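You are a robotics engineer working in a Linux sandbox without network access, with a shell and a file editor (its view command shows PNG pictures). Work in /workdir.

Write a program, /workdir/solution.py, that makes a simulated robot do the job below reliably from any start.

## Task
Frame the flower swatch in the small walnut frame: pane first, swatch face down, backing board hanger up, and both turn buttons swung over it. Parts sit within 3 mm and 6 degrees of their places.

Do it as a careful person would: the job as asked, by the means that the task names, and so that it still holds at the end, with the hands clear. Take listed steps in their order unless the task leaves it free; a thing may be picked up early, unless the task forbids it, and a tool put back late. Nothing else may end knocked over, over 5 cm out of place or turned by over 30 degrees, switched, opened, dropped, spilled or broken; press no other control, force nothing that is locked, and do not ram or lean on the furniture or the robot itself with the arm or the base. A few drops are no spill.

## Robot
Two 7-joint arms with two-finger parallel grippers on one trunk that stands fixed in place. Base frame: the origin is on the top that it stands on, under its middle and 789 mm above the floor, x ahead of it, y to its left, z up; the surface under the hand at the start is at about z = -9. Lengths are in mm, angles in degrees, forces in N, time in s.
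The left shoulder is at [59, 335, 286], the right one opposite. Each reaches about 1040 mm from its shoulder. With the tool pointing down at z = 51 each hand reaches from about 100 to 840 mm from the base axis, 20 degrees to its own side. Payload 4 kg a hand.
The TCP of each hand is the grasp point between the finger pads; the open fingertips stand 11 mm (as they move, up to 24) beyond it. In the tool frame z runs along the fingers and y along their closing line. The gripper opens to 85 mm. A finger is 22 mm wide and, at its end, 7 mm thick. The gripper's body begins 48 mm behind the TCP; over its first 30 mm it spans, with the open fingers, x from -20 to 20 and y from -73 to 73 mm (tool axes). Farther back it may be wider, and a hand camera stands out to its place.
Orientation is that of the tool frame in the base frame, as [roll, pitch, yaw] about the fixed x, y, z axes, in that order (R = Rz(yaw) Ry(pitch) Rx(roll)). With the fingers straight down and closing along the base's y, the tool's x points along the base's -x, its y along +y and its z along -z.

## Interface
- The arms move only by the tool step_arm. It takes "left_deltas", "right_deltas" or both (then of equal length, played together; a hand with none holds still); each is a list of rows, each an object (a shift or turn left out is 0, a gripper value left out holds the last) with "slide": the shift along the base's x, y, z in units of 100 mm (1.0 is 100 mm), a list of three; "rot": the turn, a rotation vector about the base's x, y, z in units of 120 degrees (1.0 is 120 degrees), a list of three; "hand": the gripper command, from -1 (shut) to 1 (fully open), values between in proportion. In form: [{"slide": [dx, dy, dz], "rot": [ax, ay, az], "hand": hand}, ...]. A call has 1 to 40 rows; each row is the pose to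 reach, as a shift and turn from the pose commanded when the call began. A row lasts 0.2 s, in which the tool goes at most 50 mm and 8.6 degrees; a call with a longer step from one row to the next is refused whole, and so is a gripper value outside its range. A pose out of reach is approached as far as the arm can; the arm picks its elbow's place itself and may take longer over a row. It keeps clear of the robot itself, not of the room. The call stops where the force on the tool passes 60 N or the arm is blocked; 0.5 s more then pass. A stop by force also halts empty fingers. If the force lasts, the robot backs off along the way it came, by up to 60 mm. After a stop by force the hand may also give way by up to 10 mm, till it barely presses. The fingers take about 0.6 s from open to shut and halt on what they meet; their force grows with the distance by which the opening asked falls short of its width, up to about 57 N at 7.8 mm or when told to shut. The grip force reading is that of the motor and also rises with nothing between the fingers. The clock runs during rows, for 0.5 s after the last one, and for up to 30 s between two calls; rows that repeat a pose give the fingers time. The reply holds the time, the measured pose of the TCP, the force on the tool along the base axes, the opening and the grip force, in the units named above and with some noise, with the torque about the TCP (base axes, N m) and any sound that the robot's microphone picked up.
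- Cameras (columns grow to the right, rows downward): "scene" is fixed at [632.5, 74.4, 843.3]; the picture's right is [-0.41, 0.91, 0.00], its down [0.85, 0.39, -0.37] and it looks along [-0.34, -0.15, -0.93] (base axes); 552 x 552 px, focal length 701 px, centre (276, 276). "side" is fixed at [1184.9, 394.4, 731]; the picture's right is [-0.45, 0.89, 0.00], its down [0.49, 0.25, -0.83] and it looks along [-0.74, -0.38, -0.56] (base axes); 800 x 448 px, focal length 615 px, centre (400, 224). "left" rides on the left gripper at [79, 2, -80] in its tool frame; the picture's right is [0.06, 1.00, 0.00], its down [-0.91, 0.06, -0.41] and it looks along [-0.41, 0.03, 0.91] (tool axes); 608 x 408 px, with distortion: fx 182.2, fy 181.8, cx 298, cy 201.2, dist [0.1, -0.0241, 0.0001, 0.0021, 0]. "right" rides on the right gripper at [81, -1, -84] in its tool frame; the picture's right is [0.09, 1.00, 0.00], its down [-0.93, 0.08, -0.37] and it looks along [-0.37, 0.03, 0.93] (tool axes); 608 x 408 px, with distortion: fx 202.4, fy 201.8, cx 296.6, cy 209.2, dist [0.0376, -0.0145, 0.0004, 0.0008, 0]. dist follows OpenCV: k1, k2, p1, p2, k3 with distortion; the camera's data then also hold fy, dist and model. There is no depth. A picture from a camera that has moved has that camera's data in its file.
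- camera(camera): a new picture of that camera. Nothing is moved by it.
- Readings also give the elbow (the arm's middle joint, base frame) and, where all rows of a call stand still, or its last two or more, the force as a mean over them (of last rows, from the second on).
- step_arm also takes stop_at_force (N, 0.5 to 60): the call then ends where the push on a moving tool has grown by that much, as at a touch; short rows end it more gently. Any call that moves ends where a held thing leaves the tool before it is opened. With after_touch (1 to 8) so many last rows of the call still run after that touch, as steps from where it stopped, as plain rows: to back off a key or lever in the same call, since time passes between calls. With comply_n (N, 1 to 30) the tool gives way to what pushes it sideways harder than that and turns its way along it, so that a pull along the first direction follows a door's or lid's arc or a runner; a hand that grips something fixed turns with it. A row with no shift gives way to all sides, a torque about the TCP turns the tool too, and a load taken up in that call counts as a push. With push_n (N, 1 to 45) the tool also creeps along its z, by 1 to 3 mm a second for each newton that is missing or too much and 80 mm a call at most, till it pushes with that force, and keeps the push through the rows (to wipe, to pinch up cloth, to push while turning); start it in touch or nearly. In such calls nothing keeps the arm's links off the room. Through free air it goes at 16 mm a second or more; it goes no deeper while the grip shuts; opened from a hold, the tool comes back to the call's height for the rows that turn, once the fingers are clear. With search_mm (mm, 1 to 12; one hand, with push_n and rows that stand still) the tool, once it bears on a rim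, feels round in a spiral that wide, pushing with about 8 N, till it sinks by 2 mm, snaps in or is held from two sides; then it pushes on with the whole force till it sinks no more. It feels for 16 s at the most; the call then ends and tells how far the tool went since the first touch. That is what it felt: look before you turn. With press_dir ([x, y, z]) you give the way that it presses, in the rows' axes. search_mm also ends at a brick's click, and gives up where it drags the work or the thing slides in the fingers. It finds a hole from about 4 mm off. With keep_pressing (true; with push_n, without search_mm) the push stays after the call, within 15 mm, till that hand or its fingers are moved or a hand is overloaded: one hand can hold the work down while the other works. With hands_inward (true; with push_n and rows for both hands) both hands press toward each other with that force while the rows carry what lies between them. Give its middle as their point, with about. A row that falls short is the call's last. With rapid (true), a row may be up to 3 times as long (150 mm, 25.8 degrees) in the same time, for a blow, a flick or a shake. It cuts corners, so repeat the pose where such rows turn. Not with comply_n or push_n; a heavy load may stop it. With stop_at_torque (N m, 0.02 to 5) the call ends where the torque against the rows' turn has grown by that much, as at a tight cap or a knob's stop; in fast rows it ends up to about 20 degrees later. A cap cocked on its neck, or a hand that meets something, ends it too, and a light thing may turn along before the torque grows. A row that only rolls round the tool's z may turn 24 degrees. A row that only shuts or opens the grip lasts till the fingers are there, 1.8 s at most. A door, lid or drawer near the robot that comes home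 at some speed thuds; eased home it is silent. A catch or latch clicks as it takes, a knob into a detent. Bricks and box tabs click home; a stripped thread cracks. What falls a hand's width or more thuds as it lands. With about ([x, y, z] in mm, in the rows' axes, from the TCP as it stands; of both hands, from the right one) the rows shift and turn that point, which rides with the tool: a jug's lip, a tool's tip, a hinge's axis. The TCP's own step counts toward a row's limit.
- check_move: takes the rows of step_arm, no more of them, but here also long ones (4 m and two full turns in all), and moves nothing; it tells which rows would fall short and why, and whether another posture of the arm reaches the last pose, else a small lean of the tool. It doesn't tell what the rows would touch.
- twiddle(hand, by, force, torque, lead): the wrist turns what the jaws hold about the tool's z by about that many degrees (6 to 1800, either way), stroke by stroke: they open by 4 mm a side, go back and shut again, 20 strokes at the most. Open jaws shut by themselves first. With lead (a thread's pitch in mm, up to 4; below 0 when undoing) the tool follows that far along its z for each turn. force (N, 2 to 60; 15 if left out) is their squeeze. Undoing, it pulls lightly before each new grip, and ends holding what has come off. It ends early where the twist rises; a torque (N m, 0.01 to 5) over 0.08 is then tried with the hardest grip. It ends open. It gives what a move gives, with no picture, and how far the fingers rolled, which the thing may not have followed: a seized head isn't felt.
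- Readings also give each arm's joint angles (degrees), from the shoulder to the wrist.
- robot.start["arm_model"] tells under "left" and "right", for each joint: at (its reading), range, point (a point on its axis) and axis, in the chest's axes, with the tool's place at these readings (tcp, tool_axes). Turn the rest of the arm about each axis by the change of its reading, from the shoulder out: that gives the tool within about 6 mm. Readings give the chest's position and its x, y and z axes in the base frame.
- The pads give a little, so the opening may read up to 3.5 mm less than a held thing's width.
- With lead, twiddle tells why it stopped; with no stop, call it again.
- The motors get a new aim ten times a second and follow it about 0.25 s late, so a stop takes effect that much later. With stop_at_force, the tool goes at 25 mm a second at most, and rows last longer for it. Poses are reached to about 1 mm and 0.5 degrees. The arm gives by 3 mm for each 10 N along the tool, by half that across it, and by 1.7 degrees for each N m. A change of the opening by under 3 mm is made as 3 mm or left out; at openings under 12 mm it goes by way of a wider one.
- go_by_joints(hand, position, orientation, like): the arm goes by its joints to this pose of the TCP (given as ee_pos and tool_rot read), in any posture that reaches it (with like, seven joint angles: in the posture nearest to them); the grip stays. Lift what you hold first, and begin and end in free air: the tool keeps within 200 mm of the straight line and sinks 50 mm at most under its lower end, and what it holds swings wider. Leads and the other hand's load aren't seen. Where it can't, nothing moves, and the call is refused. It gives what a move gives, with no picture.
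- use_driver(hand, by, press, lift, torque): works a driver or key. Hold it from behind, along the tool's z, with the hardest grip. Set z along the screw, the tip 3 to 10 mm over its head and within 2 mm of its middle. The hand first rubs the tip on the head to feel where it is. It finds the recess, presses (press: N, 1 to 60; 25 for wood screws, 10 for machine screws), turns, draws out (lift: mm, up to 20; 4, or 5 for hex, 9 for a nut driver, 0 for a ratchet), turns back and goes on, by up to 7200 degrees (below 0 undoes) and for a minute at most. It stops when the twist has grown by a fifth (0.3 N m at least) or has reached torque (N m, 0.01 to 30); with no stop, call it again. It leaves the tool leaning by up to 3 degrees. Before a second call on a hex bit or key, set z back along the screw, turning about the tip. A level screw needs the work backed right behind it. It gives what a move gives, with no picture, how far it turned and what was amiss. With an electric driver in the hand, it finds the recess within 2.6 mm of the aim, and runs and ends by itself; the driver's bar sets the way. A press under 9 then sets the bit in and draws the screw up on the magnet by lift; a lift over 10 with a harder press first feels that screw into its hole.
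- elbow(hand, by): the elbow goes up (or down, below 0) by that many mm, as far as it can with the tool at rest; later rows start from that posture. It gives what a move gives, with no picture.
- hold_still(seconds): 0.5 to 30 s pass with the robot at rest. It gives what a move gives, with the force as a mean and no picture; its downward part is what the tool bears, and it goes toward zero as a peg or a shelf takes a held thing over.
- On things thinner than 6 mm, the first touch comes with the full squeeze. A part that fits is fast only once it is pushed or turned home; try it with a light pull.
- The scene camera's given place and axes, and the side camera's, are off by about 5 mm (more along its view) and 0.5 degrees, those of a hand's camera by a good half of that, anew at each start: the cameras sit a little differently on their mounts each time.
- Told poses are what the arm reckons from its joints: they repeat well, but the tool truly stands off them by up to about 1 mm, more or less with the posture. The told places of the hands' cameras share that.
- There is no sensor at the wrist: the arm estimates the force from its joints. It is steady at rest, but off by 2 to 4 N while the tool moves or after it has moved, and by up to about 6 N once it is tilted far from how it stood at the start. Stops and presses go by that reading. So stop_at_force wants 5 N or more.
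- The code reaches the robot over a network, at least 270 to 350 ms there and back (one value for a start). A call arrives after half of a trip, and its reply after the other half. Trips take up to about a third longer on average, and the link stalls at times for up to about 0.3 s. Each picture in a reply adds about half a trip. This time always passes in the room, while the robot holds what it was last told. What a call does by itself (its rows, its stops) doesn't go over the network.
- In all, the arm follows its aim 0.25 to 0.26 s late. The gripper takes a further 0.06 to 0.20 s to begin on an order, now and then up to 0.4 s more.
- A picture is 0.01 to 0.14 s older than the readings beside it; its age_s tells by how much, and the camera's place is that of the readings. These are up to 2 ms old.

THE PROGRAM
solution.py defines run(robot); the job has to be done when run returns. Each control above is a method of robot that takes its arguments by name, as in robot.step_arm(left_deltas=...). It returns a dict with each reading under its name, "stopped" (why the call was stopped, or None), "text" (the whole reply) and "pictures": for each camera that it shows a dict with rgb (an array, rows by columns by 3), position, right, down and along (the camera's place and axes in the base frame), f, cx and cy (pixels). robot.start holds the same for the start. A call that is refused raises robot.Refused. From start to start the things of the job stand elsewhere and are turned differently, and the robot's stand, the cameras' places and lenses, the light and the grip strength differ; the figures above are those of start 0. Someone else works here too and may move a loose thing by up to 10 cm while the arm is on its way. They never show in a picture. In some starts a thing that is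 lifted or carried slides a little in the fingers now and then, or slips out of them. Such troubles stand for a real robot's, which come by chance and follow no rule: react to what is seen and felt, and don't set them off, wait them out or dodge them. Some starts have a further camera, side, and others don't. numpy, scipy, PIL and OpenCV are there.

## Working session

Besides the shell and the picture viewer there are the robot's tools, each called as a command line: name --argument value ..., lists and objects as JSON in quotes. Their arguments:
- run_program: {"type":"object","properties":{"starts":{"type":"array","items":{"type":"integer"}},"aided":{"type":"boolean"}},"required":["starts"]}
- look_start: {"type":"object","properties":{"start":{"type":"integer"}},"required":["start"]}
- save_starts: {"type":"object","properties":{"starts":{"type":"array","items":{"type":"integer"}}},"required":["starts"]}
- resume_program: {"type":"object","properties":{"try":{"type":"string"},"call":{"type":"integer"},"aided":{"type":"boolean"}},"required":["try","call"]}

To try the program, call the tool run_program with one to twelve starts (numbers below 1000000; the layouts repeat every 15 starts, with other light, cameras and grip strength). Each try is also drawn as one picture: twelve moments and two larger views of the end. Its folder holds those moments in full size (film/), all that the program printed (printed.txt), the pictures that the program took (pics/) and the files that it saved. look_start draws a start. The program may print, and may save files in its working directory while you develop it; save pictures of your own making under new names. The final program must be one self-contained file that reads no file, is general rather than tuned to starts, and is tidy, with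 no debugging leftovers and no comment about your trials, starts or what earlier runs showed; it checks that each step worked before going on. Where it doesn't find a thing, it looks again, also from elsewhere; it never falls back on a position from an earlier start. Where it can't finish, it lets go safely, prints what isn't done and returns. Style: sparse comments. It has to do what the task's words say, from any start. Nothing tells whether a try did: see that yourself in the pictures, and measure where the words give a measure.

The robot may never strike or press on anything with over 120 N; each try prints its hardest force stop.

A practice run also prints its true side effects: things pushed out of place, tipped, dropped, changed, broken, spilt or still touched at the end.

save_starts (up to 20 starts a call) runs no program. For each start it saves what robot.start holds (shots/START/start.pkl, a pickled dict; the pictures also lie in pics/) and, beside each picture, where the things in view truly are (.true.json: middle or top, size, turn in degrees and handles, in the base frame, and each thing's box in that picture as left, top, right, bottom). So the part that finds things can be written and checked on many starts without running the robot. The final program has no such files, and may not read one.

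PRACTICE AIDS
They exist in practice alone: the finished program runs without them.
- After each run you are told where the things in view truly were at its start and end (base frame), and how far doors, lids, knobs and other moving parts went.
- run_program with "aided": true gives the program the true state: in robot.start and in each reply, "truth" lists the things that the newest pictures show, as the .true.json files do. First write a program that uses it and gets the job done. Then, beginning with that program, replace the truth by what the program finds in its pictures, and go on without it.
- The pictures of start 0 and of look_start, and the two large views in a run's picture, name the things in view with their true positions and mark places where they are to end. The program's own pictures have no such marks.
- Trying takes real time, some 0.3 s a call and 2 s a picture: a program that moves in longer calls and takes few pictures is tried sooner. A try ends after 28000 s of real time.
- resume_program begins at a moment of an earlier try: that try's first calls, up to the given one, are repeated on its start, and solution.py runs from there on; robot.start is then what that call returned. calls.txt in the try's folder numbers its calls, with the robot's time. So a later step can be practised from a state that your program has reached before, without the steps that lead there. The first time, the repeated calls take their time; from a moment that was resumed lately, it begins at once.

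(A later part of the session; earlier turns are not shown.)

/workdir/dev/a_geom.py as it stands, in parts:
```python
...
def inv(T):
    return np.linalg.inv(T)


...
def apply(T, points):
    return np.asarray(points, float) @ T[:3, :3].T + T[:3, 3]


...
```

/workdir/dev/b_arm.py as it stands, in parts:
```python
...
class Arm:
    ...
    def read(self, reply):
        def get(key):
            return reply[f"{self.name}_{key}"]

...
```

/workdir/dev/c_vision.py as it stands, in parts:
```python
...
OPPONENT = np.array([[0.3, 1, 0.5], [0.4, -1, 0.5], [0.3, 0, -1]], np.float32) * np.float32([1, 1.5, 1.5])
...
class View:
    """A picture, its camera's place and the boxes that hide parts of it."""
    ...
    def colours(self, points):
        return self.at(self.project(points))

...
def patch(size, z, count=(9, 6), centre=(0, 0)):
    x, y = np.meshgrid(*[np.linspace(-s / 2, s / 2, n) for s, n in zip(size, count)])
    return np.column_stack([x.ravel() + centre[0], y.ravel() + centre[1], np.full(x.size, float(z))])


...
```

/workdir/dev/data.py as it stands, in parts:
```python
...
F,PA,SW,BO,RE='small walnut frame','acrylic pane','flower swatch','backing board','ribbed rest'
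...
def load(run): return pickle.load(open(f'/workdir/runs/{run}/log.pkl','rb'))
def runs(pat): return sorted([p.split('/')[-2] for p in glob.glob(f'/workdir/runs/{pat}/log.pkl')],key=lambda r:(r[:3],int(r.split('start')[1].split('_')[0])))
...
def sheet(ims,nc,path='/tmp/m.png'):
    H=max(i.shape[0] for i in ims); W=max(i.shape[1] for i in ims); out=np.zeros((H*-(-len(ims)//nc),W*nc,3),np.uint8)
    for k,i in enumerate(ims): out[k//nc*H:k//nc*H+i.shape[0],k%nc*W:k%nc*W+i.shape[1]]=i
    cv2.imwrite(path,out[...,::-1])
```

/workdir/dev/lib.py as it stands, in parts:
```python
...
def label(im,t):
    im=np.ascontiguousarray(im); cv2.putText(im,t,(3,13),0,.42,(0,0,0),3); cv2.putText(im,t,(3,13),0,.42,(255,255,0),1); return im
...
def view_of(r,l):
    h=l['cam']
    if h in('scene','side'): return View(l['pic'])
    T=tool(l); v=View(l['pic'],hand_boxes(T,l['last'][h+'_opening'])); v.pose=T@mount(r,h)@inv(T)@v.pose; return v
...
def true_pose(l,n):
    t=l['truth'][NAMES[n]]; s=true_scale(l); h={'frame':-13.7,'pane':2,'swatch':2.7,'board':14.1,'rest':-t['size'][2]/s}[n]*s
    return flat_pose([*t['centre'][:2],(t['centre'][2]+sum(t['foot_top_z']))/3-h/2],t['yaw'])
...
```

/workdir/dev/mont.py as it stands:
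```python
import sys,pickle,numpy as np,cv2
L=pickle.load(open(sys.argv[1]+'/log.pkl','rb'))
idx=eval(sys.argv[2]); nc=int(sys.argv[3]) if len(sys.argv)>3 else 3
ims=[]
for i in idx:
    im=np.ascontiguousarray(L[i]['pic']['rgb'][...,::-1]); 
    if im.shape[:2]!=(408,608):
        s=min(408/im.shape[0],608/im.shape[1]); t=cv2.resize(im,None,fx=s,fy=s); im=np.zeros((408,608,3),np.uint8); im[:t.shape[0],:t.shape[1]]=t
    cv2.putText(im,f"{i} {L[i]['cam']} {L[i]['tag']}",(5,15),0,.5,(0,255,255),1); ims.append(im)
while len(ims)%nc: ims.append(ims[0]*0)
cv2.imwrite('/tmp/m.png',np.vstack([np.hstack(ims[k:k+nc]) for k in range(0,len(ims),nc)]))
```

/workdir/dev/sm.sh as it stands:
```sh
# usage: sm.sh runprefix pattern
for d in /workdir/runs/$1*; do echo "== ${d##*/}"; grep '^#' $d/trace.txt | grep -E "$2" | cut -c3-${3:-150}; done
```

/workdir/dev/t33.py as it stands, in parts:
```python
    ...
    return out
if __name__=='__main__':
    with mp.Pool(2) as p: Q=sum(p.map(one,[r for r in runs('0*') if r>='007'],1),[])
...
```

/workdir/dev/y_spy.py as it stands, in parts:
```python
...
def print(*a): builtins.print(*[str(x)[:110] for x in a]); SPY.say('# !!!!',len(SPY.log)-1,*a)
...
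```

```bash
cd /workdir/dev && sh sm.sh 022_start129 '.' 170 | head -70; echo; sh sm.sh 022_start135 '.' 170 | head -40;  sh sm.sh 022_start131 '.' 170 | head -50
```

```text
== 022_start129
0 survey ['board', 'swatch', 'pane', 'frame', 'rest']
8 map_tall_things 253
10 find:frame sup0.81 s1.018 err[-0.2 -0.2 -1.1] yaw-0.4 tilt0.0/0 [3. 2.] [0.0, 0.0]
10 find:frame sup0.81 s1.018 err[-0.2 -0.2 -1.2] yaw-0.4 tilt0.0/0 [3. 2.] [0.0, 0.0]
12 find:pane sup0.97 s1.020 err[ 0.5 -0.3 -0.1] yaw0.5 tilt0.5/0
12 refresh_rest sup0.91 err[ 3.6 -0.4  0. ] yaw0.4 tilt0.0/0
13 approach:pane right
13 take:pane cost3.6 lean25 floorFalse w55.4 o55.2 sq6.0 [ 4.   0.  -1.3]
INJECT drop_in:pane 0.38
!!!! 13 Trying again: dropped drop_in:pane
13 back_off
15 find:frame sup0.71 s1.018 err[-0.2 -0.5 -0.2] yaw-0.1 tilt0.0/0 [-1.  2.] [0.0, 0.0]
!!!! 24 Trying again: the pane was not found
24 back_off
26 find:frame sup0.70 s1.018 err[-0.3 -0.2 -1.2] yaw-0.4 tilt0.0/0 [4. 2.] [0.0, 0.0]
28 find:pane sup0.99 s1.022 err[-0.  -0.4 -1.2] yaw0.5 tilt4.1/4
28 refresh_rest sup0.71 err[ 3.4 -0.7 -2. ] yaw0.0 tilt0.0/0
29 approach:pane left
29 take:pane cost5.3 lean12 floorFalse w55.4 o55.2 sq6.0 [0.  0.  0.9]
30 in_hand:pane err[-0.1 -0.5 -0.8] yaw-0.3 tilt0.5/0
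30 frame_in sup0.88 err[ 0.   0.1 -1.2] yaw0.5 tilt0.0/0
31 in_hand:pane err[ 0.7  0.1 -0.8] yaw0.3 tilt0.2/0
31 frame_in sup0.70 err[ 0.3 -0.4 -1. ] yaw0.6 tilt0.0/0
31 drop_in:pane
33 find:frame sup0.70 s1.018 err[ 0.1 -0.3 -0.4] yaw0.4 tilt0.0/0 [-1.  1.] [0.0, 0.0]
33 find:pane sup0.99 s1.018 err[0.9 0.1 0.5] yaw0.3 tilt0.5/0 REL [-0.2  0.5  1.2] -0.1 0.5
33 find:frame sup0.72 s1.017 err[ 0.1 -0.3 -0.4] yaw0.4 tilt0.0/0 [-1.  2.] [0.0, 0.0]
35 find:swatch sup0.99 s1.024 err[ 0.4  0.2 -0.5] yaw-0.0 tilt0.3/0
35 refresh_rest sup0.79 err[ 3.5  0.  -0.4] yaw0.1 tilt0.0/0
36 approach:swatch right
36 pinched:swatch 3.2 [-0.   2.1 -7.9]
36 scoop_up:swatch 35 1 5.5 -0.0 -15 right
36 regrip
36 pinched:swatch 3.2 [  2.9   0.2 -18.6]
INJECT lay_in 0.37
!!!! 36 Trying again: dropped lay_in
36 back_off
38 find:frame sup0.70 s1.017 err[ 0.1 -0.5 -0.7] yaw0.4 tilt0.0/0 [-2.  1.] [0.0, 0.0]
40 find:swatch sup0.97 s1.024 err[-0.2 -0.6 -0. ] yaw0.3 tilt0.5/180
40 refresh_rest sup0.90 err[ 6.6 -0.1 -0.2] yaw-0.1 tilt0.0/0
43 approach:swatch right
43 pinched:swatch 3.2 [ 17.8   2.4 -10.7]
43 scoop_up:swatch 53 1 6.9 16.5 -15 right
INJECT slide 11
43 regrip
43 pinched:swatch 3.2 [ 7.8 -1.1 -8. ]
44 frame_in sup0.79 err[-0.  -0.6 -0. ] yaw0.7 tilt0.0/0
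44 lay_in
46 find:frame sup0.71 s1.017 err[-0.9 -0.7 -0.9] yaw0.1 tilt0.0/0 [4. 3.] [0.0, 0.0]
46 find:swatch sup0.93 s1.017 err[-0.5 -0.1  0.6] yaw0.4 tilt2.1/0 REL [2.4 2.7 9.1] 6.3 2.1
46 refresh_rest sup0.86 err[ 0.4 -0.7 -2. ] yaw-0.2 tilt0.0/0
47 approach:swatch left
47 take:swatch cost9.0 lean25 floorTrue w55.4 o54.8 sq0.3 [10.   0.   4.6]
!!!! 48 Trying again: the swatch does not sit in the hand as it was taken
48 back_off
50 find:frame sup0.79 s1.017 err[ 0.6 -0.8 -0.7] yaw0.2 tilt0.0/0 [-1.  5.] [0.0, 0.0]
50 find:swatch sup0.92 s1.018 err[ 0.3 -0.4  0.1] yaw0.7 tilt2.0/0 REL [2.7 2.3 8.6] 6.5 2.0
spy KeyError('rest')
53 find:rest sup0.87 s0.988 err[-8.8 -2.4 -2.5] yaw0.1 tilt0.0/0
54 approach:swatch right
54 take:swatch cost9.0 lean25 floorTrue w55.3 o55.2 sq0.6 [-10.    0.    4.6]
!!!! 55 Trying again: the swatch does not sit in the hand as it was taken
55 back_off
57 find:frame sup0.68 s1.017 err[-0.4 -1.1  0.5] yaw0.5 tilt0.0/0 [-1.  1.] [0.0, 0.0]
57 find:swatch sup0.87 s1.014 err[0.6 0.  1.6] yaw0.8 tilt2.1/0 REL [ 3.1  1.9 10.1] 6.3 2.1
57 refresh_rest sup0.97 err[-9.1 -2.2 -0.9] yaw0.1 tilt0.0/0
58 approach:swatch right
58 take:swatch cost9.0 lean25 floorTrue w55.3 o54.5 sq0.9 [-10.    0.    4.6]
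!!!! 59 Trying again: the swatch does not sit in the hand as it was taken

== 022_start135
0 survey ['board', 'swatch', 'frame', 'rest']
8 map_tall_things 46
10 find:frame sup0.80 s0.974 err[1.1 0.9 0.7] yaw-0.5 tilt0.0/0 [0. 2.] [0.0, 0.0]
12 find:board sup0.93 s0.982 err[0.4 1.  0.6] yaw-0.8 tilt1.0/0
13 approach:board right
13 take:board cost0.0 lean0 floorFalse w11.7 o11.9 sq8.0 [0.  0.  5.5]
14 in_hand:board err[ 0.9 -0.2  0.2] yaw0.1 tilt0.9/1
14 set_down:board
15 survey ['board', 'pane', 'swatch', 'frame', 'rest']
17 find:frame sup0.80 s0.976 err[0.8 0.8 0.2] yaw-0.5 tilt0.0/0 [1. 3.] [0.0, 0.0]
19 find:pane sup0.91 s0.974 err[1.2 0.4 1. ] yaw-0.1 tilt0.7/0
19 refresh_rest sup0.81 err[-9.2  0.2  0.5] yaw-0.2 tilt0.0/0
20 approach:pane right
20 take:pane cost4.3 lean25 floorFalse w53.1 o53.1 sq6.0 [ 4.   0.  -0.5]
INJECT drop_in:pane 0.78
!!!! 20 Trying again: dropped drop_in:pane
20 back_off
22 find:frame sup0.80 s0.975 err[0.9 0.8 0.5] yaw-0.5 tilt0.0/0 [0. 2.] [0.0, 0.0]
26 find:pane sup0.99 s0.977 err[0.9 0.7 0.6] yaw0.2 tilt0.9/0
26 refresh_rest sup0.58 err[14.5 -0.4  1. ] yaw-0.9 tilt0.0/0
!!!! 26 Trying again: neither hand can take the pane
26 back_off
28 find:frame sup0.70 s0.976 err[ 0.1  0.9 -0.8] yaw-0.6 tilt0.0/0 [0. 5.] [0.0, 0.0]
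30 find:pane sup0.96 s0.980 err[ 0.3  0.7 -0.5] yaw0.2 tilt0.7/0
30 refresh_rest sup0.74 err[14.5  1.   0.8] yaw-0.2 tilt0.0/0
!!!! 30 Trying again: neither hand can take the pane
30 back_off
32 find:frame sup0.74 s0.975 err[ 0.3  0.9 -0.3] yaw-0.6 tilt0.0/0 [1. 5.] [0.0, 0.0]
34 find:pane sup0.97 s0.980 err[ 0.4  0.9 -0. ] yaw0.2 tilt0.3/0
34 refresh_rest sup0.74 err[14.3  0.5  0.7] yaw-0.4 tilt0.0/0
!!!! 34 Trying again: neither hand can take the pane
34 back_off
36 find:frame sup0.80 s0.976 err[0.4 1.3 0.2] yaw-0.5 tilt0.0/0 [-0. -1.] [0.0, 0.0]
38 find:pane sup0.86 s0.977 err[0.6 1.1 0.8] yaw-0.0 tilt0.7/0
38 refresh_rest sup0.86 err[14.2  0.6  0.7] yaw-0.4 tilt0.0/0
!!!! 38 Trying again: neither hand can take the pane
38 back_off
40 find:frame sup0.83 s0.977 err[0.4 1.2 0. ] yaw-0.6 tilt0.0/0 [ 2. -1.] [0.0, 0.0]
42 find:pane sup0.89 s0.972 err[0.3 1.7 1.2] yaw0.3 tilt0.4/0
== 022_start131
0 survey ['board', 'swatch', 'pane', 'frame', 'rest']
8 map_tall_things 109
10 find:frame sup0.85 s0.927 err[-1.1  0.3  0.2] yaw0.2 tilt0.0/0 [1. 4.] [0.0, 0.0]
10 find:board sup0.96 s0.927 err[-1.   0.1  1. ] yaw0.3 tilt0.5/0 REL [-14.9 -33.9   5.2] 23.2 0.5
11 approach:board right
11 take:board cost0.0 lean0 floorFalse w11.1 o11.0 sq8.0 [0.  0.  5.5]
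12 in_hand:board err[0.5 1.7 0.9] yaw0.0 tilt0.3/0
12 set_down:board
13 survey ['board', 'pane', 'swatch', 'frame', 'rest']
15 find:frame sup0.79 s0.925 err[-1.1  0.5  0.6] yaw0.1 tilt0.0/0 [2. 5.] [0.0, 0.0]
17 find:pane sup0.89 s0.927 err[-0.6  0.4 -1. ] yaw0.0 tilt1.6/0
17 refresh_rest sup0.61 err[ -9.4 -29.6  -0.7] yaw-0.2 tilt0.0/0
18 approach:pane right
!!!! 18 Trying again: the fingers did not close on the pane
18 back_off
20 find:frame sup0.77 s0.927 err[-1.8  0.5 -0.7] yaw0.2 tilt0.0/0 [-1.  4.] [0.0, 0.0]
22 find:pane sup0.99 s0.926 err[-0.9  1.3 -0. ] yaw0.2 tilt0.4/0
22 refresh_rest sup0.62 err[-13.9 -27.5   0.2] yaw-0.6 tilt0.0/0
23 approach:pane right
!!!! 23 Trying again: stopped in row 3 (right hand): the held thing left the tool; the commanded pose is now the measured one
23 back_off
25 find:frame sup0.78 s0.929 err[-1.7  0.6 -0.8] yaw0.1 tilt0.0/0 [-1.  2.] [0.0, 0.0]
27 find:pane sup0.92 s0.925 err[-0.4  0.1  0.3] yaw0.6 tilt0.4/0
27 refresh_rest sup0.65 err[-19.2  -3.7   0.6] yaw0.1 tilt0.0/0
28 approach:pane right
28 take:pane cost0.0 lean0 floorFalse w50.5 o50.5 sq6.0 [ 0.   0.  -6.5]
29 in_hand:pane err[-0.8  1.1 -0.2] yaw0.1 tilt0.5/0
29 frame_in sup0.90 err[-0.2  1.4 -0.3] yaw0.1 tilt0.0/0
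30 in_hand:pane err[-0.5  0.9 -0.2] yaw-0.1 tilt0.5/0
30 frame_in sup0.78 err[-0.5  1.4 -0.2] yaw-0.0 tilt0.0/0
30 drop_in:pane
32 find:frame sup0.81 s0.928 err[-1.1  0.6  0.3] yaw-0.1 tilt0.0/0 [-2.  3.] [0.0, 0.0]
32 find:pane sup0.99 s0.928 err[-2.   1.2  0.4] yaw0.2 tilt0.9/0 REL [0.6 0.2 0.3] -0.7 0.9
32 find:frame sup0.81 s0.928 err[-1.1  0.6  0.3] yaw-0.1 tilt0.0/0 [-2.  3.] [0.0, 0.0]
34 find:swatch sup0.94 s0.928 err[-0.2 -1.2  1. ] yaw0.1 tilt0.9/0
34 refresh_rest sup0.78 err[-19.2   0.6   1.2] yaw0.0 tilt0.0/0
35 approach:swatch left
35 pinched:swatch 2.7 [-0.2  0.2 -7.7]
35 scoop_up:swatch 35 1 6.3 0.0 0 left
35 regrip
35 pinched:swatch 2.7 [ -0.4  -0.5 -18.6]
INJECT lay_in 0.8
!!!! 35 Trying again: dropped lay_in
35 back_off
37 find:frame sup0.64 s0.928 err[ 0.1 -1.  -0.6] yaw-0.2 tilt0.0/0 [2. 4.] [0.0, -0.0]
!!!! 48 Trying again: the swatch was not found
48 back_off
50 find:frame sup0.63 s0.930 err[-1.4  0.4 -0.7] yaw-0.1 tilt0.0/0 [-0.  3.] [0.0, -0.0]
!!!! 65 Trying again: the swatch was not found
```

```bash
cd /workdir/runs/022_start129 && awk '/^# 43 approach/,/^# 46 find:frame/' trace.txt | cut -c1-210
```

```text
# 43 approach:swatch right
   scoop_up:swatch r 12 t 317.3 [323.1, -272.3, 32.8] F [-0.2, 0.7, 2.2] o 20.8 0.1 [ 42  52  32 107 -14  63 -59]
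   scoop_up:swatch r 12 t 320.6 [314.3, -278.2, 28.9] F [0.6, 2.4, 4.8] o 20.8 0.1 [ 42  52  32 110 -14  61 -58]
      ~ swatch [300.0, -308.0, 12.0] 125.0 180 [10.0, 14.0]
   scoop_up:swatch r 9 t 323.2 [305.8, -283.5, 63.0] F [0.8, 1.6, -1.5] o 3.2 77.7 [ 43  47  33 111 -11  63 -59]
      ~ swatch [294.0, -313.0, 32.0] 125.0 139 [11.0, 53.0]
      ~ rest [376.0, -307.0, 2.0] 10.0 0 [-6.0, 11.0]
# 43 pinched:swatch 3.2 [ 17.8   2.4 -10.7]
# 43 scoop_up:swatch 53 1 6.9 16.5 -15 right
   lay_in r 16 t 327.2 [339.2, -298.7, 85.6] F [-2.5, 0.8, 1.4] o 3.2 77.7 [ 34  23  36 135 -28  29 -55]
      ~ swatch [340.0, -316.0, 45.0] 99.0 101 [16.0, 74.0]
# INJECT slide 11
   regrip r 2 t 328.6 [339.2, -298.7, 85.5] F [-2.2, -0.3, -0.4] o 12.8 0.0 [ 34  23  36 135 -28  29 -55]
      ~ swatch [348.0, -316.0, 38.0] 102.0 89 [11.0, 66.0]
   regrip r 8 t 331.1 [343.4, -320.7, 82.6] F [0.4, 1.3, -0.4] o 12.8 0.0 [  6  26  26 132 -40  39 -27]
      ~ swatch [343.0, -317.0, 38.0] 101.0 79 [11.0, 66.0]
   regrip r 3 t 332.9 [343.5, -320.7, 82.9] F [-0.4, 1.0, 0.5] o 3.2 77.6 [  6  26  26 132 -40  39 -28]
      ~ swatch [344.0, -317.0, 39.0] 100.0 89 [11.0, 66.0]
# 43 regrip
# 43 pinched:swatch 3.2 [ 7.8 -1.1 -8. ]
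   lay_in r 23 t 338.4 [255.5, -213.1, 87.6] F [1.2, 2.3, 1.3] o 2.8 77.0 [ 35  24   6 130  -3  41   3]
      ~ swatch [254.0, -212.0, 36.0] -155.0 87 [8.0, 64.0]
      ~ rest [375.0, -303.0, 2.0] 9.0 0 [-6.0, 11.0]
   pic 44 right /lay_in
# 44 frame_in sup0.79 err[-0.  -0.6 -0. ] yaw0.7 tilt0.0/0
   lay_in r 5 t 340.9 [255.6, -213.4, 81.7] F [2.2, 0.9, 4.8] o 2.8 76.6 [ 35  25   6 131  -3  39   3]
      ~ frame [252.0, -215.0, 1.0] 9.0 0 [-6.0, 8.0]
      ~ pane [252.0, -215.0, -1.0] 9.0 0 [-2.0, 0.0]
      ~ swatch [254.0, -208.0, 31.0] -154.0 80 [2.0, 59.0]
   lay_in r 9 t 343.5 [255.7, -213.6, 66.3] F [-0.5, 0.8, 3.2] o 2.8 76.6 [ 34  27   5 132  -4  36   4]
      ~ frame [241.0, -191.0, 1.0] 13.0 0 [-6.0, 8.0]
      ~ pane [240.0, -190.0, -1.0] 13.0 0 [-2.0, 0.0]
      ~ swatch [250.0, -205.0, 21.0] -152.0 39 [0.0, 43.0]
   lay_in r 8 t 346.0 [257.8, -227.7, 64.7] F [-0.5, 1.7, 1.6] o 2.8 76.7 [ 47  31  16 129  -2  40 -22]
      ~ frame [254.0, -206.0, 1.0] -1.0 0 [-6.0, 8.0]
      ~ pane [253.0, -207.0, -1.0] -1.0 0 [-2.0, 0.0]
      ~ swatch [257.0, -228.0, 21.0] -172.0 39 [0.0, 42.0]
   lay_in r 2 t 347.6 [258.1, -227.6, 63.8] F [-0.7, 1.8, 0.7] o 14.0 0.0 [ 47  31  16 129  -2  40 -22]
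      ~ frame [254.0, -203.0, 1.0] -1.0 0 [-6.0, 8.0]
      ~ pane [253.0, -202.0, -1.0] -1.0 0 [-2.0, 0.0]
      ~ swatch [257.0, -203.0, 10.0] -175.0 0 [8.0, 11.0]
   lay_in r 6 t 349.7 [259.2, -230.8, 51.7] F [-0.2, 2.2, 2.6] o 14.0 0.1 [ 46  33  16 130  -3  38 -21]
   lay_in r 4 t 351.5 [259.3, -230.7, 51.8] F [-0.2, 2.1, 2.5] o 50.4 0.1 [ 46  33  16 130  -3  38 -21]
   lay_in r 29 t 358.1 [253.4, -208.9, 31.0] F [0.2, 0.6, 0.5] o 50.4 0.1 [ 28  34   3 134 -12  28  -4]
      ~ frame [252.0, -190.0, 1.0] -1.0 0 [-6.0, 8.0]
      ~ pane [251.0, -189.0, -1.0] -1.0 0 [-2.0, 0.0]
      ~ swatch [254.0, -188.0, 10.0] -175.0 1 [4.0, 15.0]
   lay_in r 2 t 359.4 [253.5, -208.9, 31.0] F [0.1, 0.4, 0.5] o 50.4 0.0 [ 28  34   3 134 -12  28  -4]
      ~ swatch [254.0, -188.0, 10.0] -175.0 1 [5.0, 15.0]
   lay_in r 5 t 361.2 [254.2, -208.7, 61.4] F [-0.1, 1.0, -1.4] o 50.4 0.1 [ 29  28   4 132 -11  34  -6]
      ~ swatch [254.0, -188.0, 10.0] -175.0 0 [8.0, 11.0]
# 44 lay_in
   find:frame r 20 t 366.2 [247.4, -655.6, 285.3] F [-0.3, 0.7, 0.1] o 50.4 0.0 [-33  12  33  99  -6  71  68]
   check_move l 10 every row is in reach
   find:frame l 32 t 373.8 [308.2, -211.4, 96.0] F [0.2, -0.4, 1.3] o 85.2 0.0 [ 56  52 -20  69  18  62  49]
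   pic 45 left /find:frame
   find:frame l 8 t 376.7 [235.5, -159.9, 96.2] F [1.4, -0.9, 0.4] o 85.2 0.0 [ 58  43 -20  88  17  52  41]
   pic 46 left /find:frame
# 46 find:frame sup0.71 s1.017 err[-0.9 -0.7 -0.9] yaw0.1 tilt0.0/0 [4. 3.] [0.0, 0.0]
```

```bash
cd /workdir/runs/022_start131 && awk '/^# 17 find:pane/,/^# 28 take/' trace.txt | grep -v check_move | cut -c1-190 | head -70; cd /workdir/dev; python mont.py ../runs/022_start131 '[13,16,17,21,22,27]' 3
```

```text
# 17 find:pane sup0.89 s0.927 err[-0.6  0.4 -1. ] yaw0.0 tilt1.6/0
# 17 refresh_rest sup0.61 err[ -9.4 -29.6  -0.7] yaw-0.2 tilt0.0/0
   approach:pane r 2 t 118.0 [453.0, -102.0, 97.3] F [-3.0, 0.0, 0.7] o 59.3 0.0 [-113  -52 -112  101  -53   66    6]
   approach:pane r 12 t 121.3 [493.5, -40.5, 52.7] F [-1.3, -0.4, -0.1] o 59.3 0.1 [-112  -66 -108   88  -63   73  -44]
   pic 18 right take:pane/approach:pane
# 18 approach:pane right
   take:pane r 5 t 123.8 [493.5, -40.8, 40.4] F [-1.6, -0.7, 1.4] o 59.3 0.1 [-113  -67 -109   89  -64   72  -44]
   take:pane r 7 t 126.0 [493.9, -40.0, 34.3] F [-5.1, 0.7, 11.7] o 60.4 3.3 [-113  -67 -109   88  -64   72  -44]
      ~ pane [503.0, -55.0, 17.0] -57.0 0 [16.0, 17.0]
      ~ swatch [361.0, -154.0, 17.0] 126.0 0 [16.0, 18.0]
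   take:pane r 2 t 128.2 [495.2, -40.8, 36.3] F [-2.3, -1.1, 14.3] o 52.1 3.1 [-113  -67 -109   88  -65   72  -44]
      ~ pane [506.0, -55.0, 17.0] -57.0 0 [16.0, 17.0]
      ~ swatch [364.0, -153.0, 17.0] 126.0 0 [16.0, 18.0]
      ~ rest [434.0, -102.0, 7.0] 36.0 0 [-1.0, 16.0]
   take:pane r 3 t 130.5 [494.9, -40.6, 38.8] F [-3.8, -2.0, 17.7] o 45.2 3.6 [-113  -67 -109   88  -64   72  -43]
      ~ pane [506.0, -55.0, 17.0] -57.0 0 [15.0, 18.0]
      ~ swatch [364.0, -153.0, 17.0] 126.0 0 [16.0, 19.0]
      ~ rest [435.0, -102.0, 7.0] 36.0 0 [-1.0, 16.0]
# !!!! 18 Trying again: the fingers did not close on the pane
   back_off r 2 t 132.9 [494.6, -40.6, 38.7] F [-1.3, 0.1, -1.3] o 57.4 0.0 [-113  -67 -109   89  -65   72  -43]
      ~ pane [508.0, -54.0, 17.0] -57.0 0 [16.0, 18.0]
   back_off r 5 t 134.8 [493.4, -40.6, 58.6] F [-2.7, -0.2, 0.2] o 57.4 0.0 [-112  -65 -108   88  -63   74  -44]
      ~ pane [507.0, -54.0, 17.0] -56.0 0 [16.0, 18.0]
# 18 back_off
   find:frame r 26 t 141.3 [348.5, 7.8, 100.3] F [-0.9, 0.5, 1.5] o 57.4 0.0 [-102  -41 -132  103  -38   53   85]
   find:frame r 2 t 142.9 [348.6, 7.8, 100.2] F [-0.9, 0.6, 1.3] o 85.1 0.0 [-102  -41 -132  103  -38   53   85]
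   pic 19 right /find:frame
   find:frame r 8 t 146.0 [438.4, 20.2, 100.0] F [-3.4, -0.4, -0.4] o 85.1 0.1 [-114  -48 -134   88  -37   61   87]
   pic 20 right /find:frame
# 20 find:frame sup0.77 s0.927 err[-1.8  0.5 -0.7] yaw0.2 tilt0.0/0 [-1.  4.] [0.0, 0.0]
   find:pane r 9 t 149.9 [450.7, -82.2, 102.9] F [-1.1, 1.8, 0.2] o 85.1 0.1 [-119  -44 -129   99  -40   57   84]
   pic 21 right /find:pane
   find:pane r 8 t 152.9 [538.1, -100.8, 103.1] F [-1.6, -0.3, -0.3] o 85.1 0.0 [-130  -50 -130   84  -41   65   86]
   pic 22 right /find:pane
# 22 find:pane sup0.99 s0.926 err[-0.9  1.3 -0. ] yaw0.2 tilt0.4/0
# 22 refresh_rest sup0.62 err[-13.9 -27.5   0.2] yaw-0.6 tilt0.0/0
   approach:pane r 2 t 155.8 [538.6, -100.5, 103.4] F [-0.8, 0.1, -0.1] o 59.3 0.1 [-130  -50 -130   84  -41   65   85]
   approach:pane r 12 t 159.1 [499.1, -42.6, 54.9] F [-2.6, -0.5, 1.1] o 59.3 0.0 [-128  -50 -143   88  -35   54  120]
   pic 23 right take:pane/approach:pane
# 23 approach:pane right
   take:pane r 5 t 161.5 [498.9, -42.3, 41.2] F [-2.3, 0.9, 0.4] o 59.3 0.0 [-128  -51 -143   88  -36   52  121]
   take:pane r 7 t 163.8 [499.7, -42.0, 34.5] F [-3.5, -0.3, 10.5] o 60.0 2.6 [-128  -52 -144   88  -36   52  121]
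      ~ pane [507.0, -54.0, 17.0] -56.0 0 [16.0, 17.0]
      ~ swatch [364.0, -153.0, 17.0] 126.0 0 [16.0, 18.0]
   take:pane r 2 t 165.2 [500.8, -42.5, 35.9] F [-1.4, -1.6, 9.8] o 53.2 2.7 [-129  -52 -144   88  -36   52  122]
      ~ pane [510.0, -53.0, 17.0] -56.0 0 [16.0, 17.0]
      ~ swatch [366.0, -152.0, 17.0] 126.0 0 [16.0, 18.0]
      ~ rest [440.0, -100.0, 7.0] 36.0 0 [-1.0, 16.0]
   take:pane r 3 t 167.6 [501.7, -42.5, 39.8] F [-0.1, 2.0, 3.7] o 42.2 0.0 [-128  -51 -143   89  -37   52  122] stopped in row 3 (right hand): the held thing left the tool; the commanded po
      ~ pane [511.0, -53.0, 17.0] -56.0 0 [16.0, 18.0]
      ~ swatch [366.0, -151.0, 17.0] 126.0 0 [16.0, 19.0]
# !!!! 23 Trying again: stopped in row 3 (right hand): the held thing left the tool; the commanded pose is now the measured one
   back_off r 2 t 168.9 [501.3, -42.3, 38.8] F [-0.3, 1.7, 1.3] o 54.0 0.0 [-128  -52 -143   89  -37   51  122]
      ~ pane [510.0, -53.0, 17.0] -56.0 0 [16.0, 18.0]
   back_off r 5 t 170.8 [501.2, -42.4, 68.8] F [-0.3, -0.7, -0.1] o 54.0 0.1 [-128  -49 -142   88  -35   55  121]
# 23 back_off
   find:frame r 11 t 174.2 [347.5, 8.4, 99.2] F [0.1, 0.6, 0.2] o 54.0 0.1 [-102  -41 -132  103  -38   53   86]
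   find:frame r 2 t 175.9 [347.6, 8.4, 99.0] F [0.0, 0.5, 0.2] o 84.7 0.1 [-102  -41 -132  103  -38   53   86]
   pic 24 right /find:frame
   find:frame r 8 t 178.9 [436.6, 20.9, 99.2] F [-4.0, -1.2, 0.1] o 84.7 0.0 [-113  -48 -133   88  -38   61   88]
   pic 25 right /find:frame
# 25 find:frame sup0.78 s0.929 err[-1.7  0.6 -0.8] yaw0.1 tilt0.0/0 [-1.  2.] [0.0, 0.0]
   find:pane r 20 t 185.1 [477.3, -0.9, 103.6] F [-2.9, -0.7, 0.9] o 85.1 0.0 [-111  -59 -112   84  -56   75   -7]
   pic 26 right /find:pane
   find:pane r 8 t 188.1 [460.5, -89.8, 103.9] F [-2.7, 1.6, 0.0] o 84.7 0.1 [-113  -54 -110   98  -54   69    6]
   pic 27 right /find:pane
# 27 find:pane sup0.92 s0.925 err[-0.4  0.1  0.3] yaw0.6 tilt0.4/0
# 27 refresh_rest sup0.65 err[-19.2  -3.7   0.6] yaw0.1 tilt0.0/0
   approach:pane r 2 t 191.1 [460.5, -89.8, 103.9] F [-2.7, 1.8, -0.2] o 60.0 0.1 [-113  -54 -110   98  -54   69    6]
   approach:pane r 12 t 194.3 [510.1, -53.2, 55.1] F [0.2, 0.0, 0.2] o 60.0 0.0 [-116  -66 -108   87  -64   75  -40]
```

View /tmp/m.png

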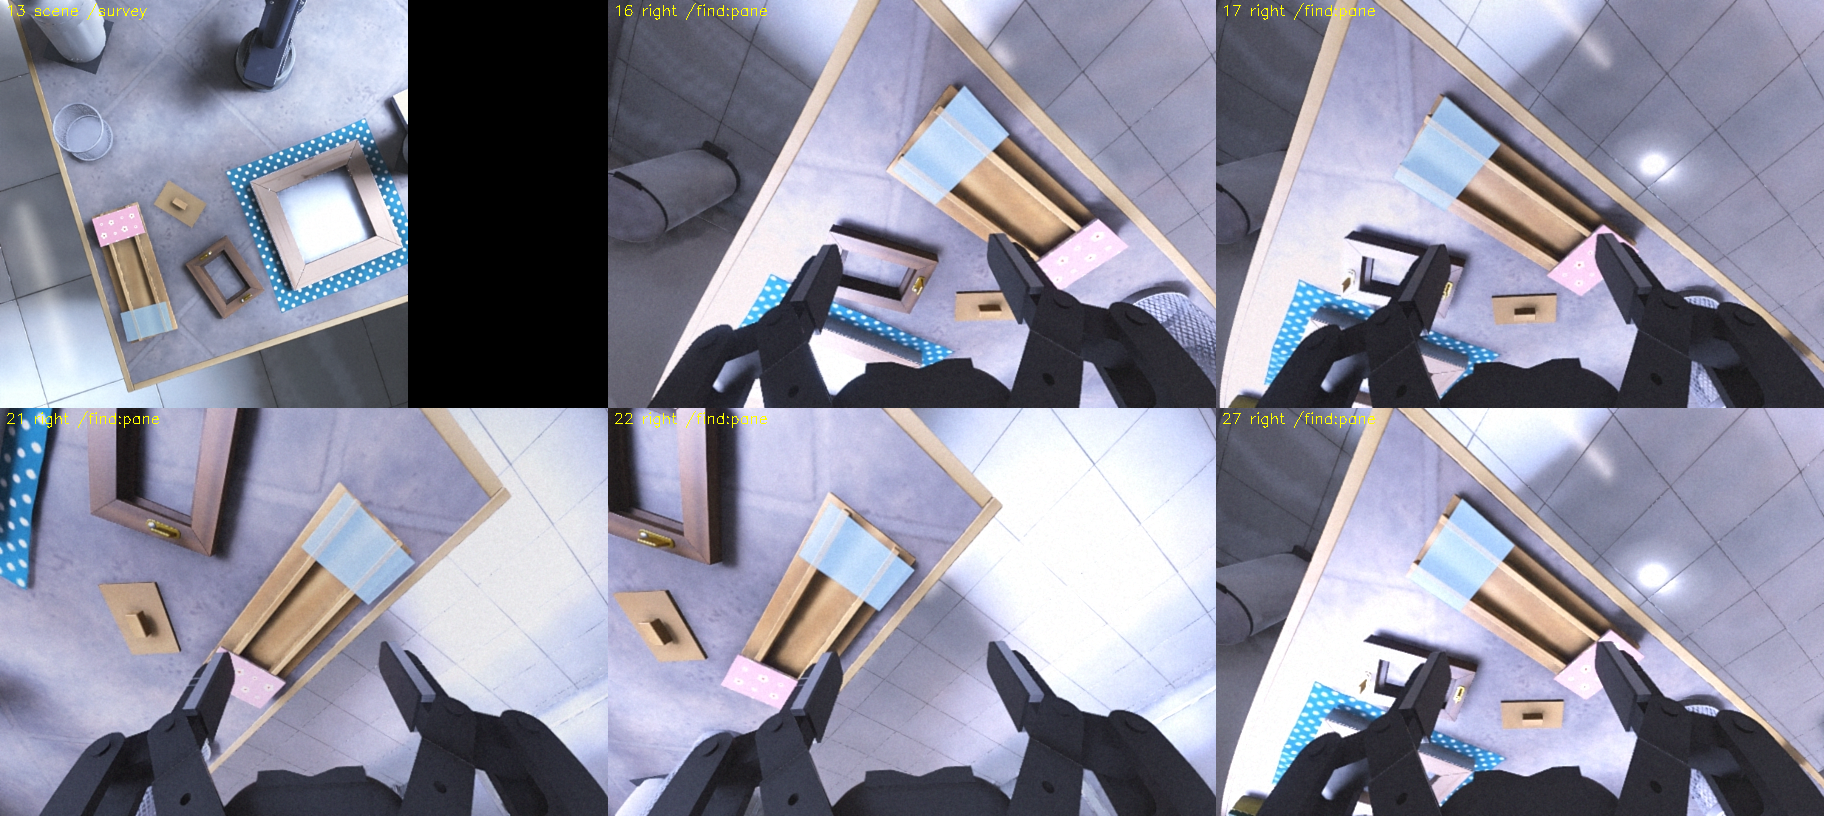

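```bash
cd /workdir/runs && cat ../dev/data.py; for d in 01[0-9]_* 02*; do [ -f $d/trace.txt ] && grep 'refresh_rest' $d/trace.txt | grep '^#' | sed "s/^/$d /"; done | python3 -c "
import sys,re,numpy as np
E=[]
for l in sys.stdin:
    m=re.search(r'err\[(.*?)\]',l)
    if not m: continue
    e=[float(x) for x in m[1].split()]; E.append(e[1])
    if abs(e[1])>2.5: print(l.strip()[:110])
print(len(E),np.percentile(np.abs(E),[50,80,90,95]))
"; ls */log.pkl | wc -l
```

```text
import pickle,glob,numpy as np,cv2,json,functools
from scipy.spatial.transform import Rotation
F,PA,SW,BO,RE='small walnut frame','acrylic pane','flower swatch','backing board','ribbed rest'
@functools.lru_cache(3)
def load(run): return pickle.load(open(f'/workdir/runs/{run}/log.pkl','rb'))
def runs(pat): return sorted([p.split('/')[-2] for p in glob.glob(f'/workdir/runs/{pat}/log.pkl')],key=lambda r:(r[:3],int(r.split('start')[1].split('_')[0])))
def tool(l,h=None):
    h=h or l['cam']; T=np.eye(4); T[:3,3]=l['last'][h+'_ee_pos']; T[:3,:3]=Rotation.from_euler('xyz',l['last'][h+'_tool_rot'],degrees=True).as_matrix(); return T
def sheet(ims,nc,path='/tmp/m.png'):
    H=max(i.shape[0] for i in ims); W=max(i.shape[1] for i in ims); out=np.zeros((H*-(-len(ims)//nc),W*nc,3),np.uint8)
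    for k,i in enumerate(ims): out[k//nc*H:k//nc*H+i.shape[0],k%nc*W:k%nc*W+i.shape[1]]=i
    cv2.imwrite(path,out[...,::-1])
011_start12 # 46 refresh_rest sup0.77 err[ 4.1  6.9 -2.3] yaw-0.6 tilt0.0/0
011_start12 # 64 refresh_rest sup0.73 err[-5.3  7.1 -1.1] yaw-0.3 tilt0.0/0
011_start12 # 68 refresh_rest sup0.69 err[-5.3  7.3 -1.5] yaw-0.2 tilt0.0/0
011_start5 # 26 refresh_rest sup0.77 err[11.2  7.   1. ] yaw-0.4 tilt0.0/0
012_start11 # 19 refresh_rest sup0.69 err[-15.1   7.8   1. ] yaw0.3 tilt0.0/0
012_start11 # 26 refresh_rest sup0.73 err[-15.2   9.7   0.7] yaw0.1 tilt0.0/0
012_start11 # 31 refresh_rest sup0.69 err[-27.8  10.1   1.2] yaw0.4 tilt0.0/0
012_start11 # 36 refresh_rest sup0.69 err[-14.3  10.3   0.9] yaw-0.4 tilt0.0/0
012_start11 # 42 refresh_rest sup0.80 err[-9.4 10.8  0.7] yaw0.2 tilt0.0/0
012_start11 # 47 refresh_rest sup0.69 err[-11.7  10.    1.2] yaw0.3 tilt0.0/0
012_start11 # 53 refresh_rest sup0.73 err[-7.6 10.1  0.7] yaw0.5 tilt0.0/0
013_start28 # 28 refresh_rest sup0.90 err[ 5.  -4.9 -0.2] yaw-0.2 tilt0.0/0
013_start29 # 26 refresh_rest sup0.76 err[8.3 4.4 1.3] yaw0.2 tilt0.0/0
014_start29 # 26 refresh_rest sup0.72 err[8.3 4.5 1.4] yaw0.2 tilt0.0/0
014_start59 # 19 refresh_rest sup0.69 err[-18.    5.8   0.6] yaw0.5 tilt0.0/0
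014_start59 # 26 refresh_rest sup0.81 err[-18.    4.    1.6] yaw0.7 tilt0.0/0
016_start44 # 34 refresh_rest sup0.87 err[-9.4  4.8  1. ] yaw0.6 tilt0.0/0
018_start115 # 19 refresh_rest sup0.70 err[-2.2  6.7  0.7] yaw0.4 tilt0.0/0
018_start125 # 19 refresh_rest sup0.69 err[27.6  6.2 -0.2] yaw-0.4 tilt0.0/0
018_start125 # 30 refresh_rest sup0.78 err[27.1  6.3  0.8] yaw-0.2 tilt0.0/0
022_start129 # 61 refresh_rest sup0.96 err[-9.1 -3.3 -1.6] yaw0.1 tilt0.0/0
022_start130 # 33 refresh_rest sup0.88 err[-2.8  4.8  0.7] yaw0.1 tilt0.0/0
022_start131 # 17 refresh_rest sup0.61 err[ -9.4 -29.6  -0.7] yaw-0.2 tilt0.0/0
022_start131 # 22 refresh_rest sup0.62 err[-13.9 -27.5   0.2] yaw-0.6 tilt0.0/0
022_start131 # 27 refresh_rest sup0.65 err[-19.2  -3.7   0.6] yaw0.1 tilt0.0/0
022_start132 # 66 refresh_rest sup0.78 err[-9.8  6.3 -2. ] yaw-0.1 tilt0.0/0
022_start133 # 34 refresh_rest sup0.95 err[-2.8 -4.5 -0.5] yaw-0.4 tilt0.0/0
237 [0.4  1.08 4.16 6.92]
93
```

```bash
cd /workdir/dev && cat > t40.py <<'E'
exec(open('lib.py').read())
import re,os
C=[]
for r in runs('01[1-9]_*')+runs('022*'):
    L=load(r)
    for line in open(f'../runs/{r}/trace.txt'):
        m=re.match(r'# (\d+) refresh_rest .*err\[(.*?)\]',line)
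        if not m: continue
        i=int(m[1]); a,b=L[i-1],L[i]
        if RE not in b['truth'] or F not in b['truth'] or PA not in b['truth']: continue
        nxt=L[min(i+1,len(L)-1)]
        V=[view_of(r,a),view_of(r,b)]
        for v in V: v.image=v.image.astype(np.float16)
        C.append(dict(r=r,i=i,V=V,true=true_pose(b,'rest'),size=b['truth'][RE]['size'],known=nxt['known'],prev=b['known'].get('rest'),err=float(m[2].split()[1]),tag=b['tag'],table=nxt['table'],scale=nxt['scale']))
pickle.dump([{**c,'V':[v.__dict__ for v in c['V']]} for c in C],open('/tmp/rest.pkl','wb'))
print(len(C)); print(sorted({tuple(c['size']) for c in C})[::6])
E
python t40.py; cat > t41.py <<'E'
exec(open('lib.py').read())
C=pickle.load(open('/tmp/rest.pkl','rb'))
def vs(c):
    o=[]
    for d in c['V']:
        v=View.__new__(View); v.__dict__.update(d); v.image=v.image.astype(np.float32); o.append(v)
    return o
if __name__=='__main__':
  sel=[c for c in C if abs(c['err'])>4]; seen=set(); S=[]
  for c in sel+C[::17]:
    if c['r'] not in seen: seen.add(c['r']); S.append(c)
  ims=[]
  for c in S[:20]:
    for v in vs(c):
        g=apply(c['true'],patch((240,120),0,(180,240))).reshape(240,180,3)
        im=(v.colours(g)@inv(OPPONENT)).clip(0,255).astype(np.uint8)
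        for y in(-22,22): im[120+2*y,:8]=(255,0,0)
        ims.append(label(im,f"{c['r']} {c['err']}"))
  sheet(ims,10)
E
python t41.py
```

```text
226
[(224.0, 79.0, 15.0), (240.0, 84.0, 15.0), (256.0, 84.0, 15.0)]
```

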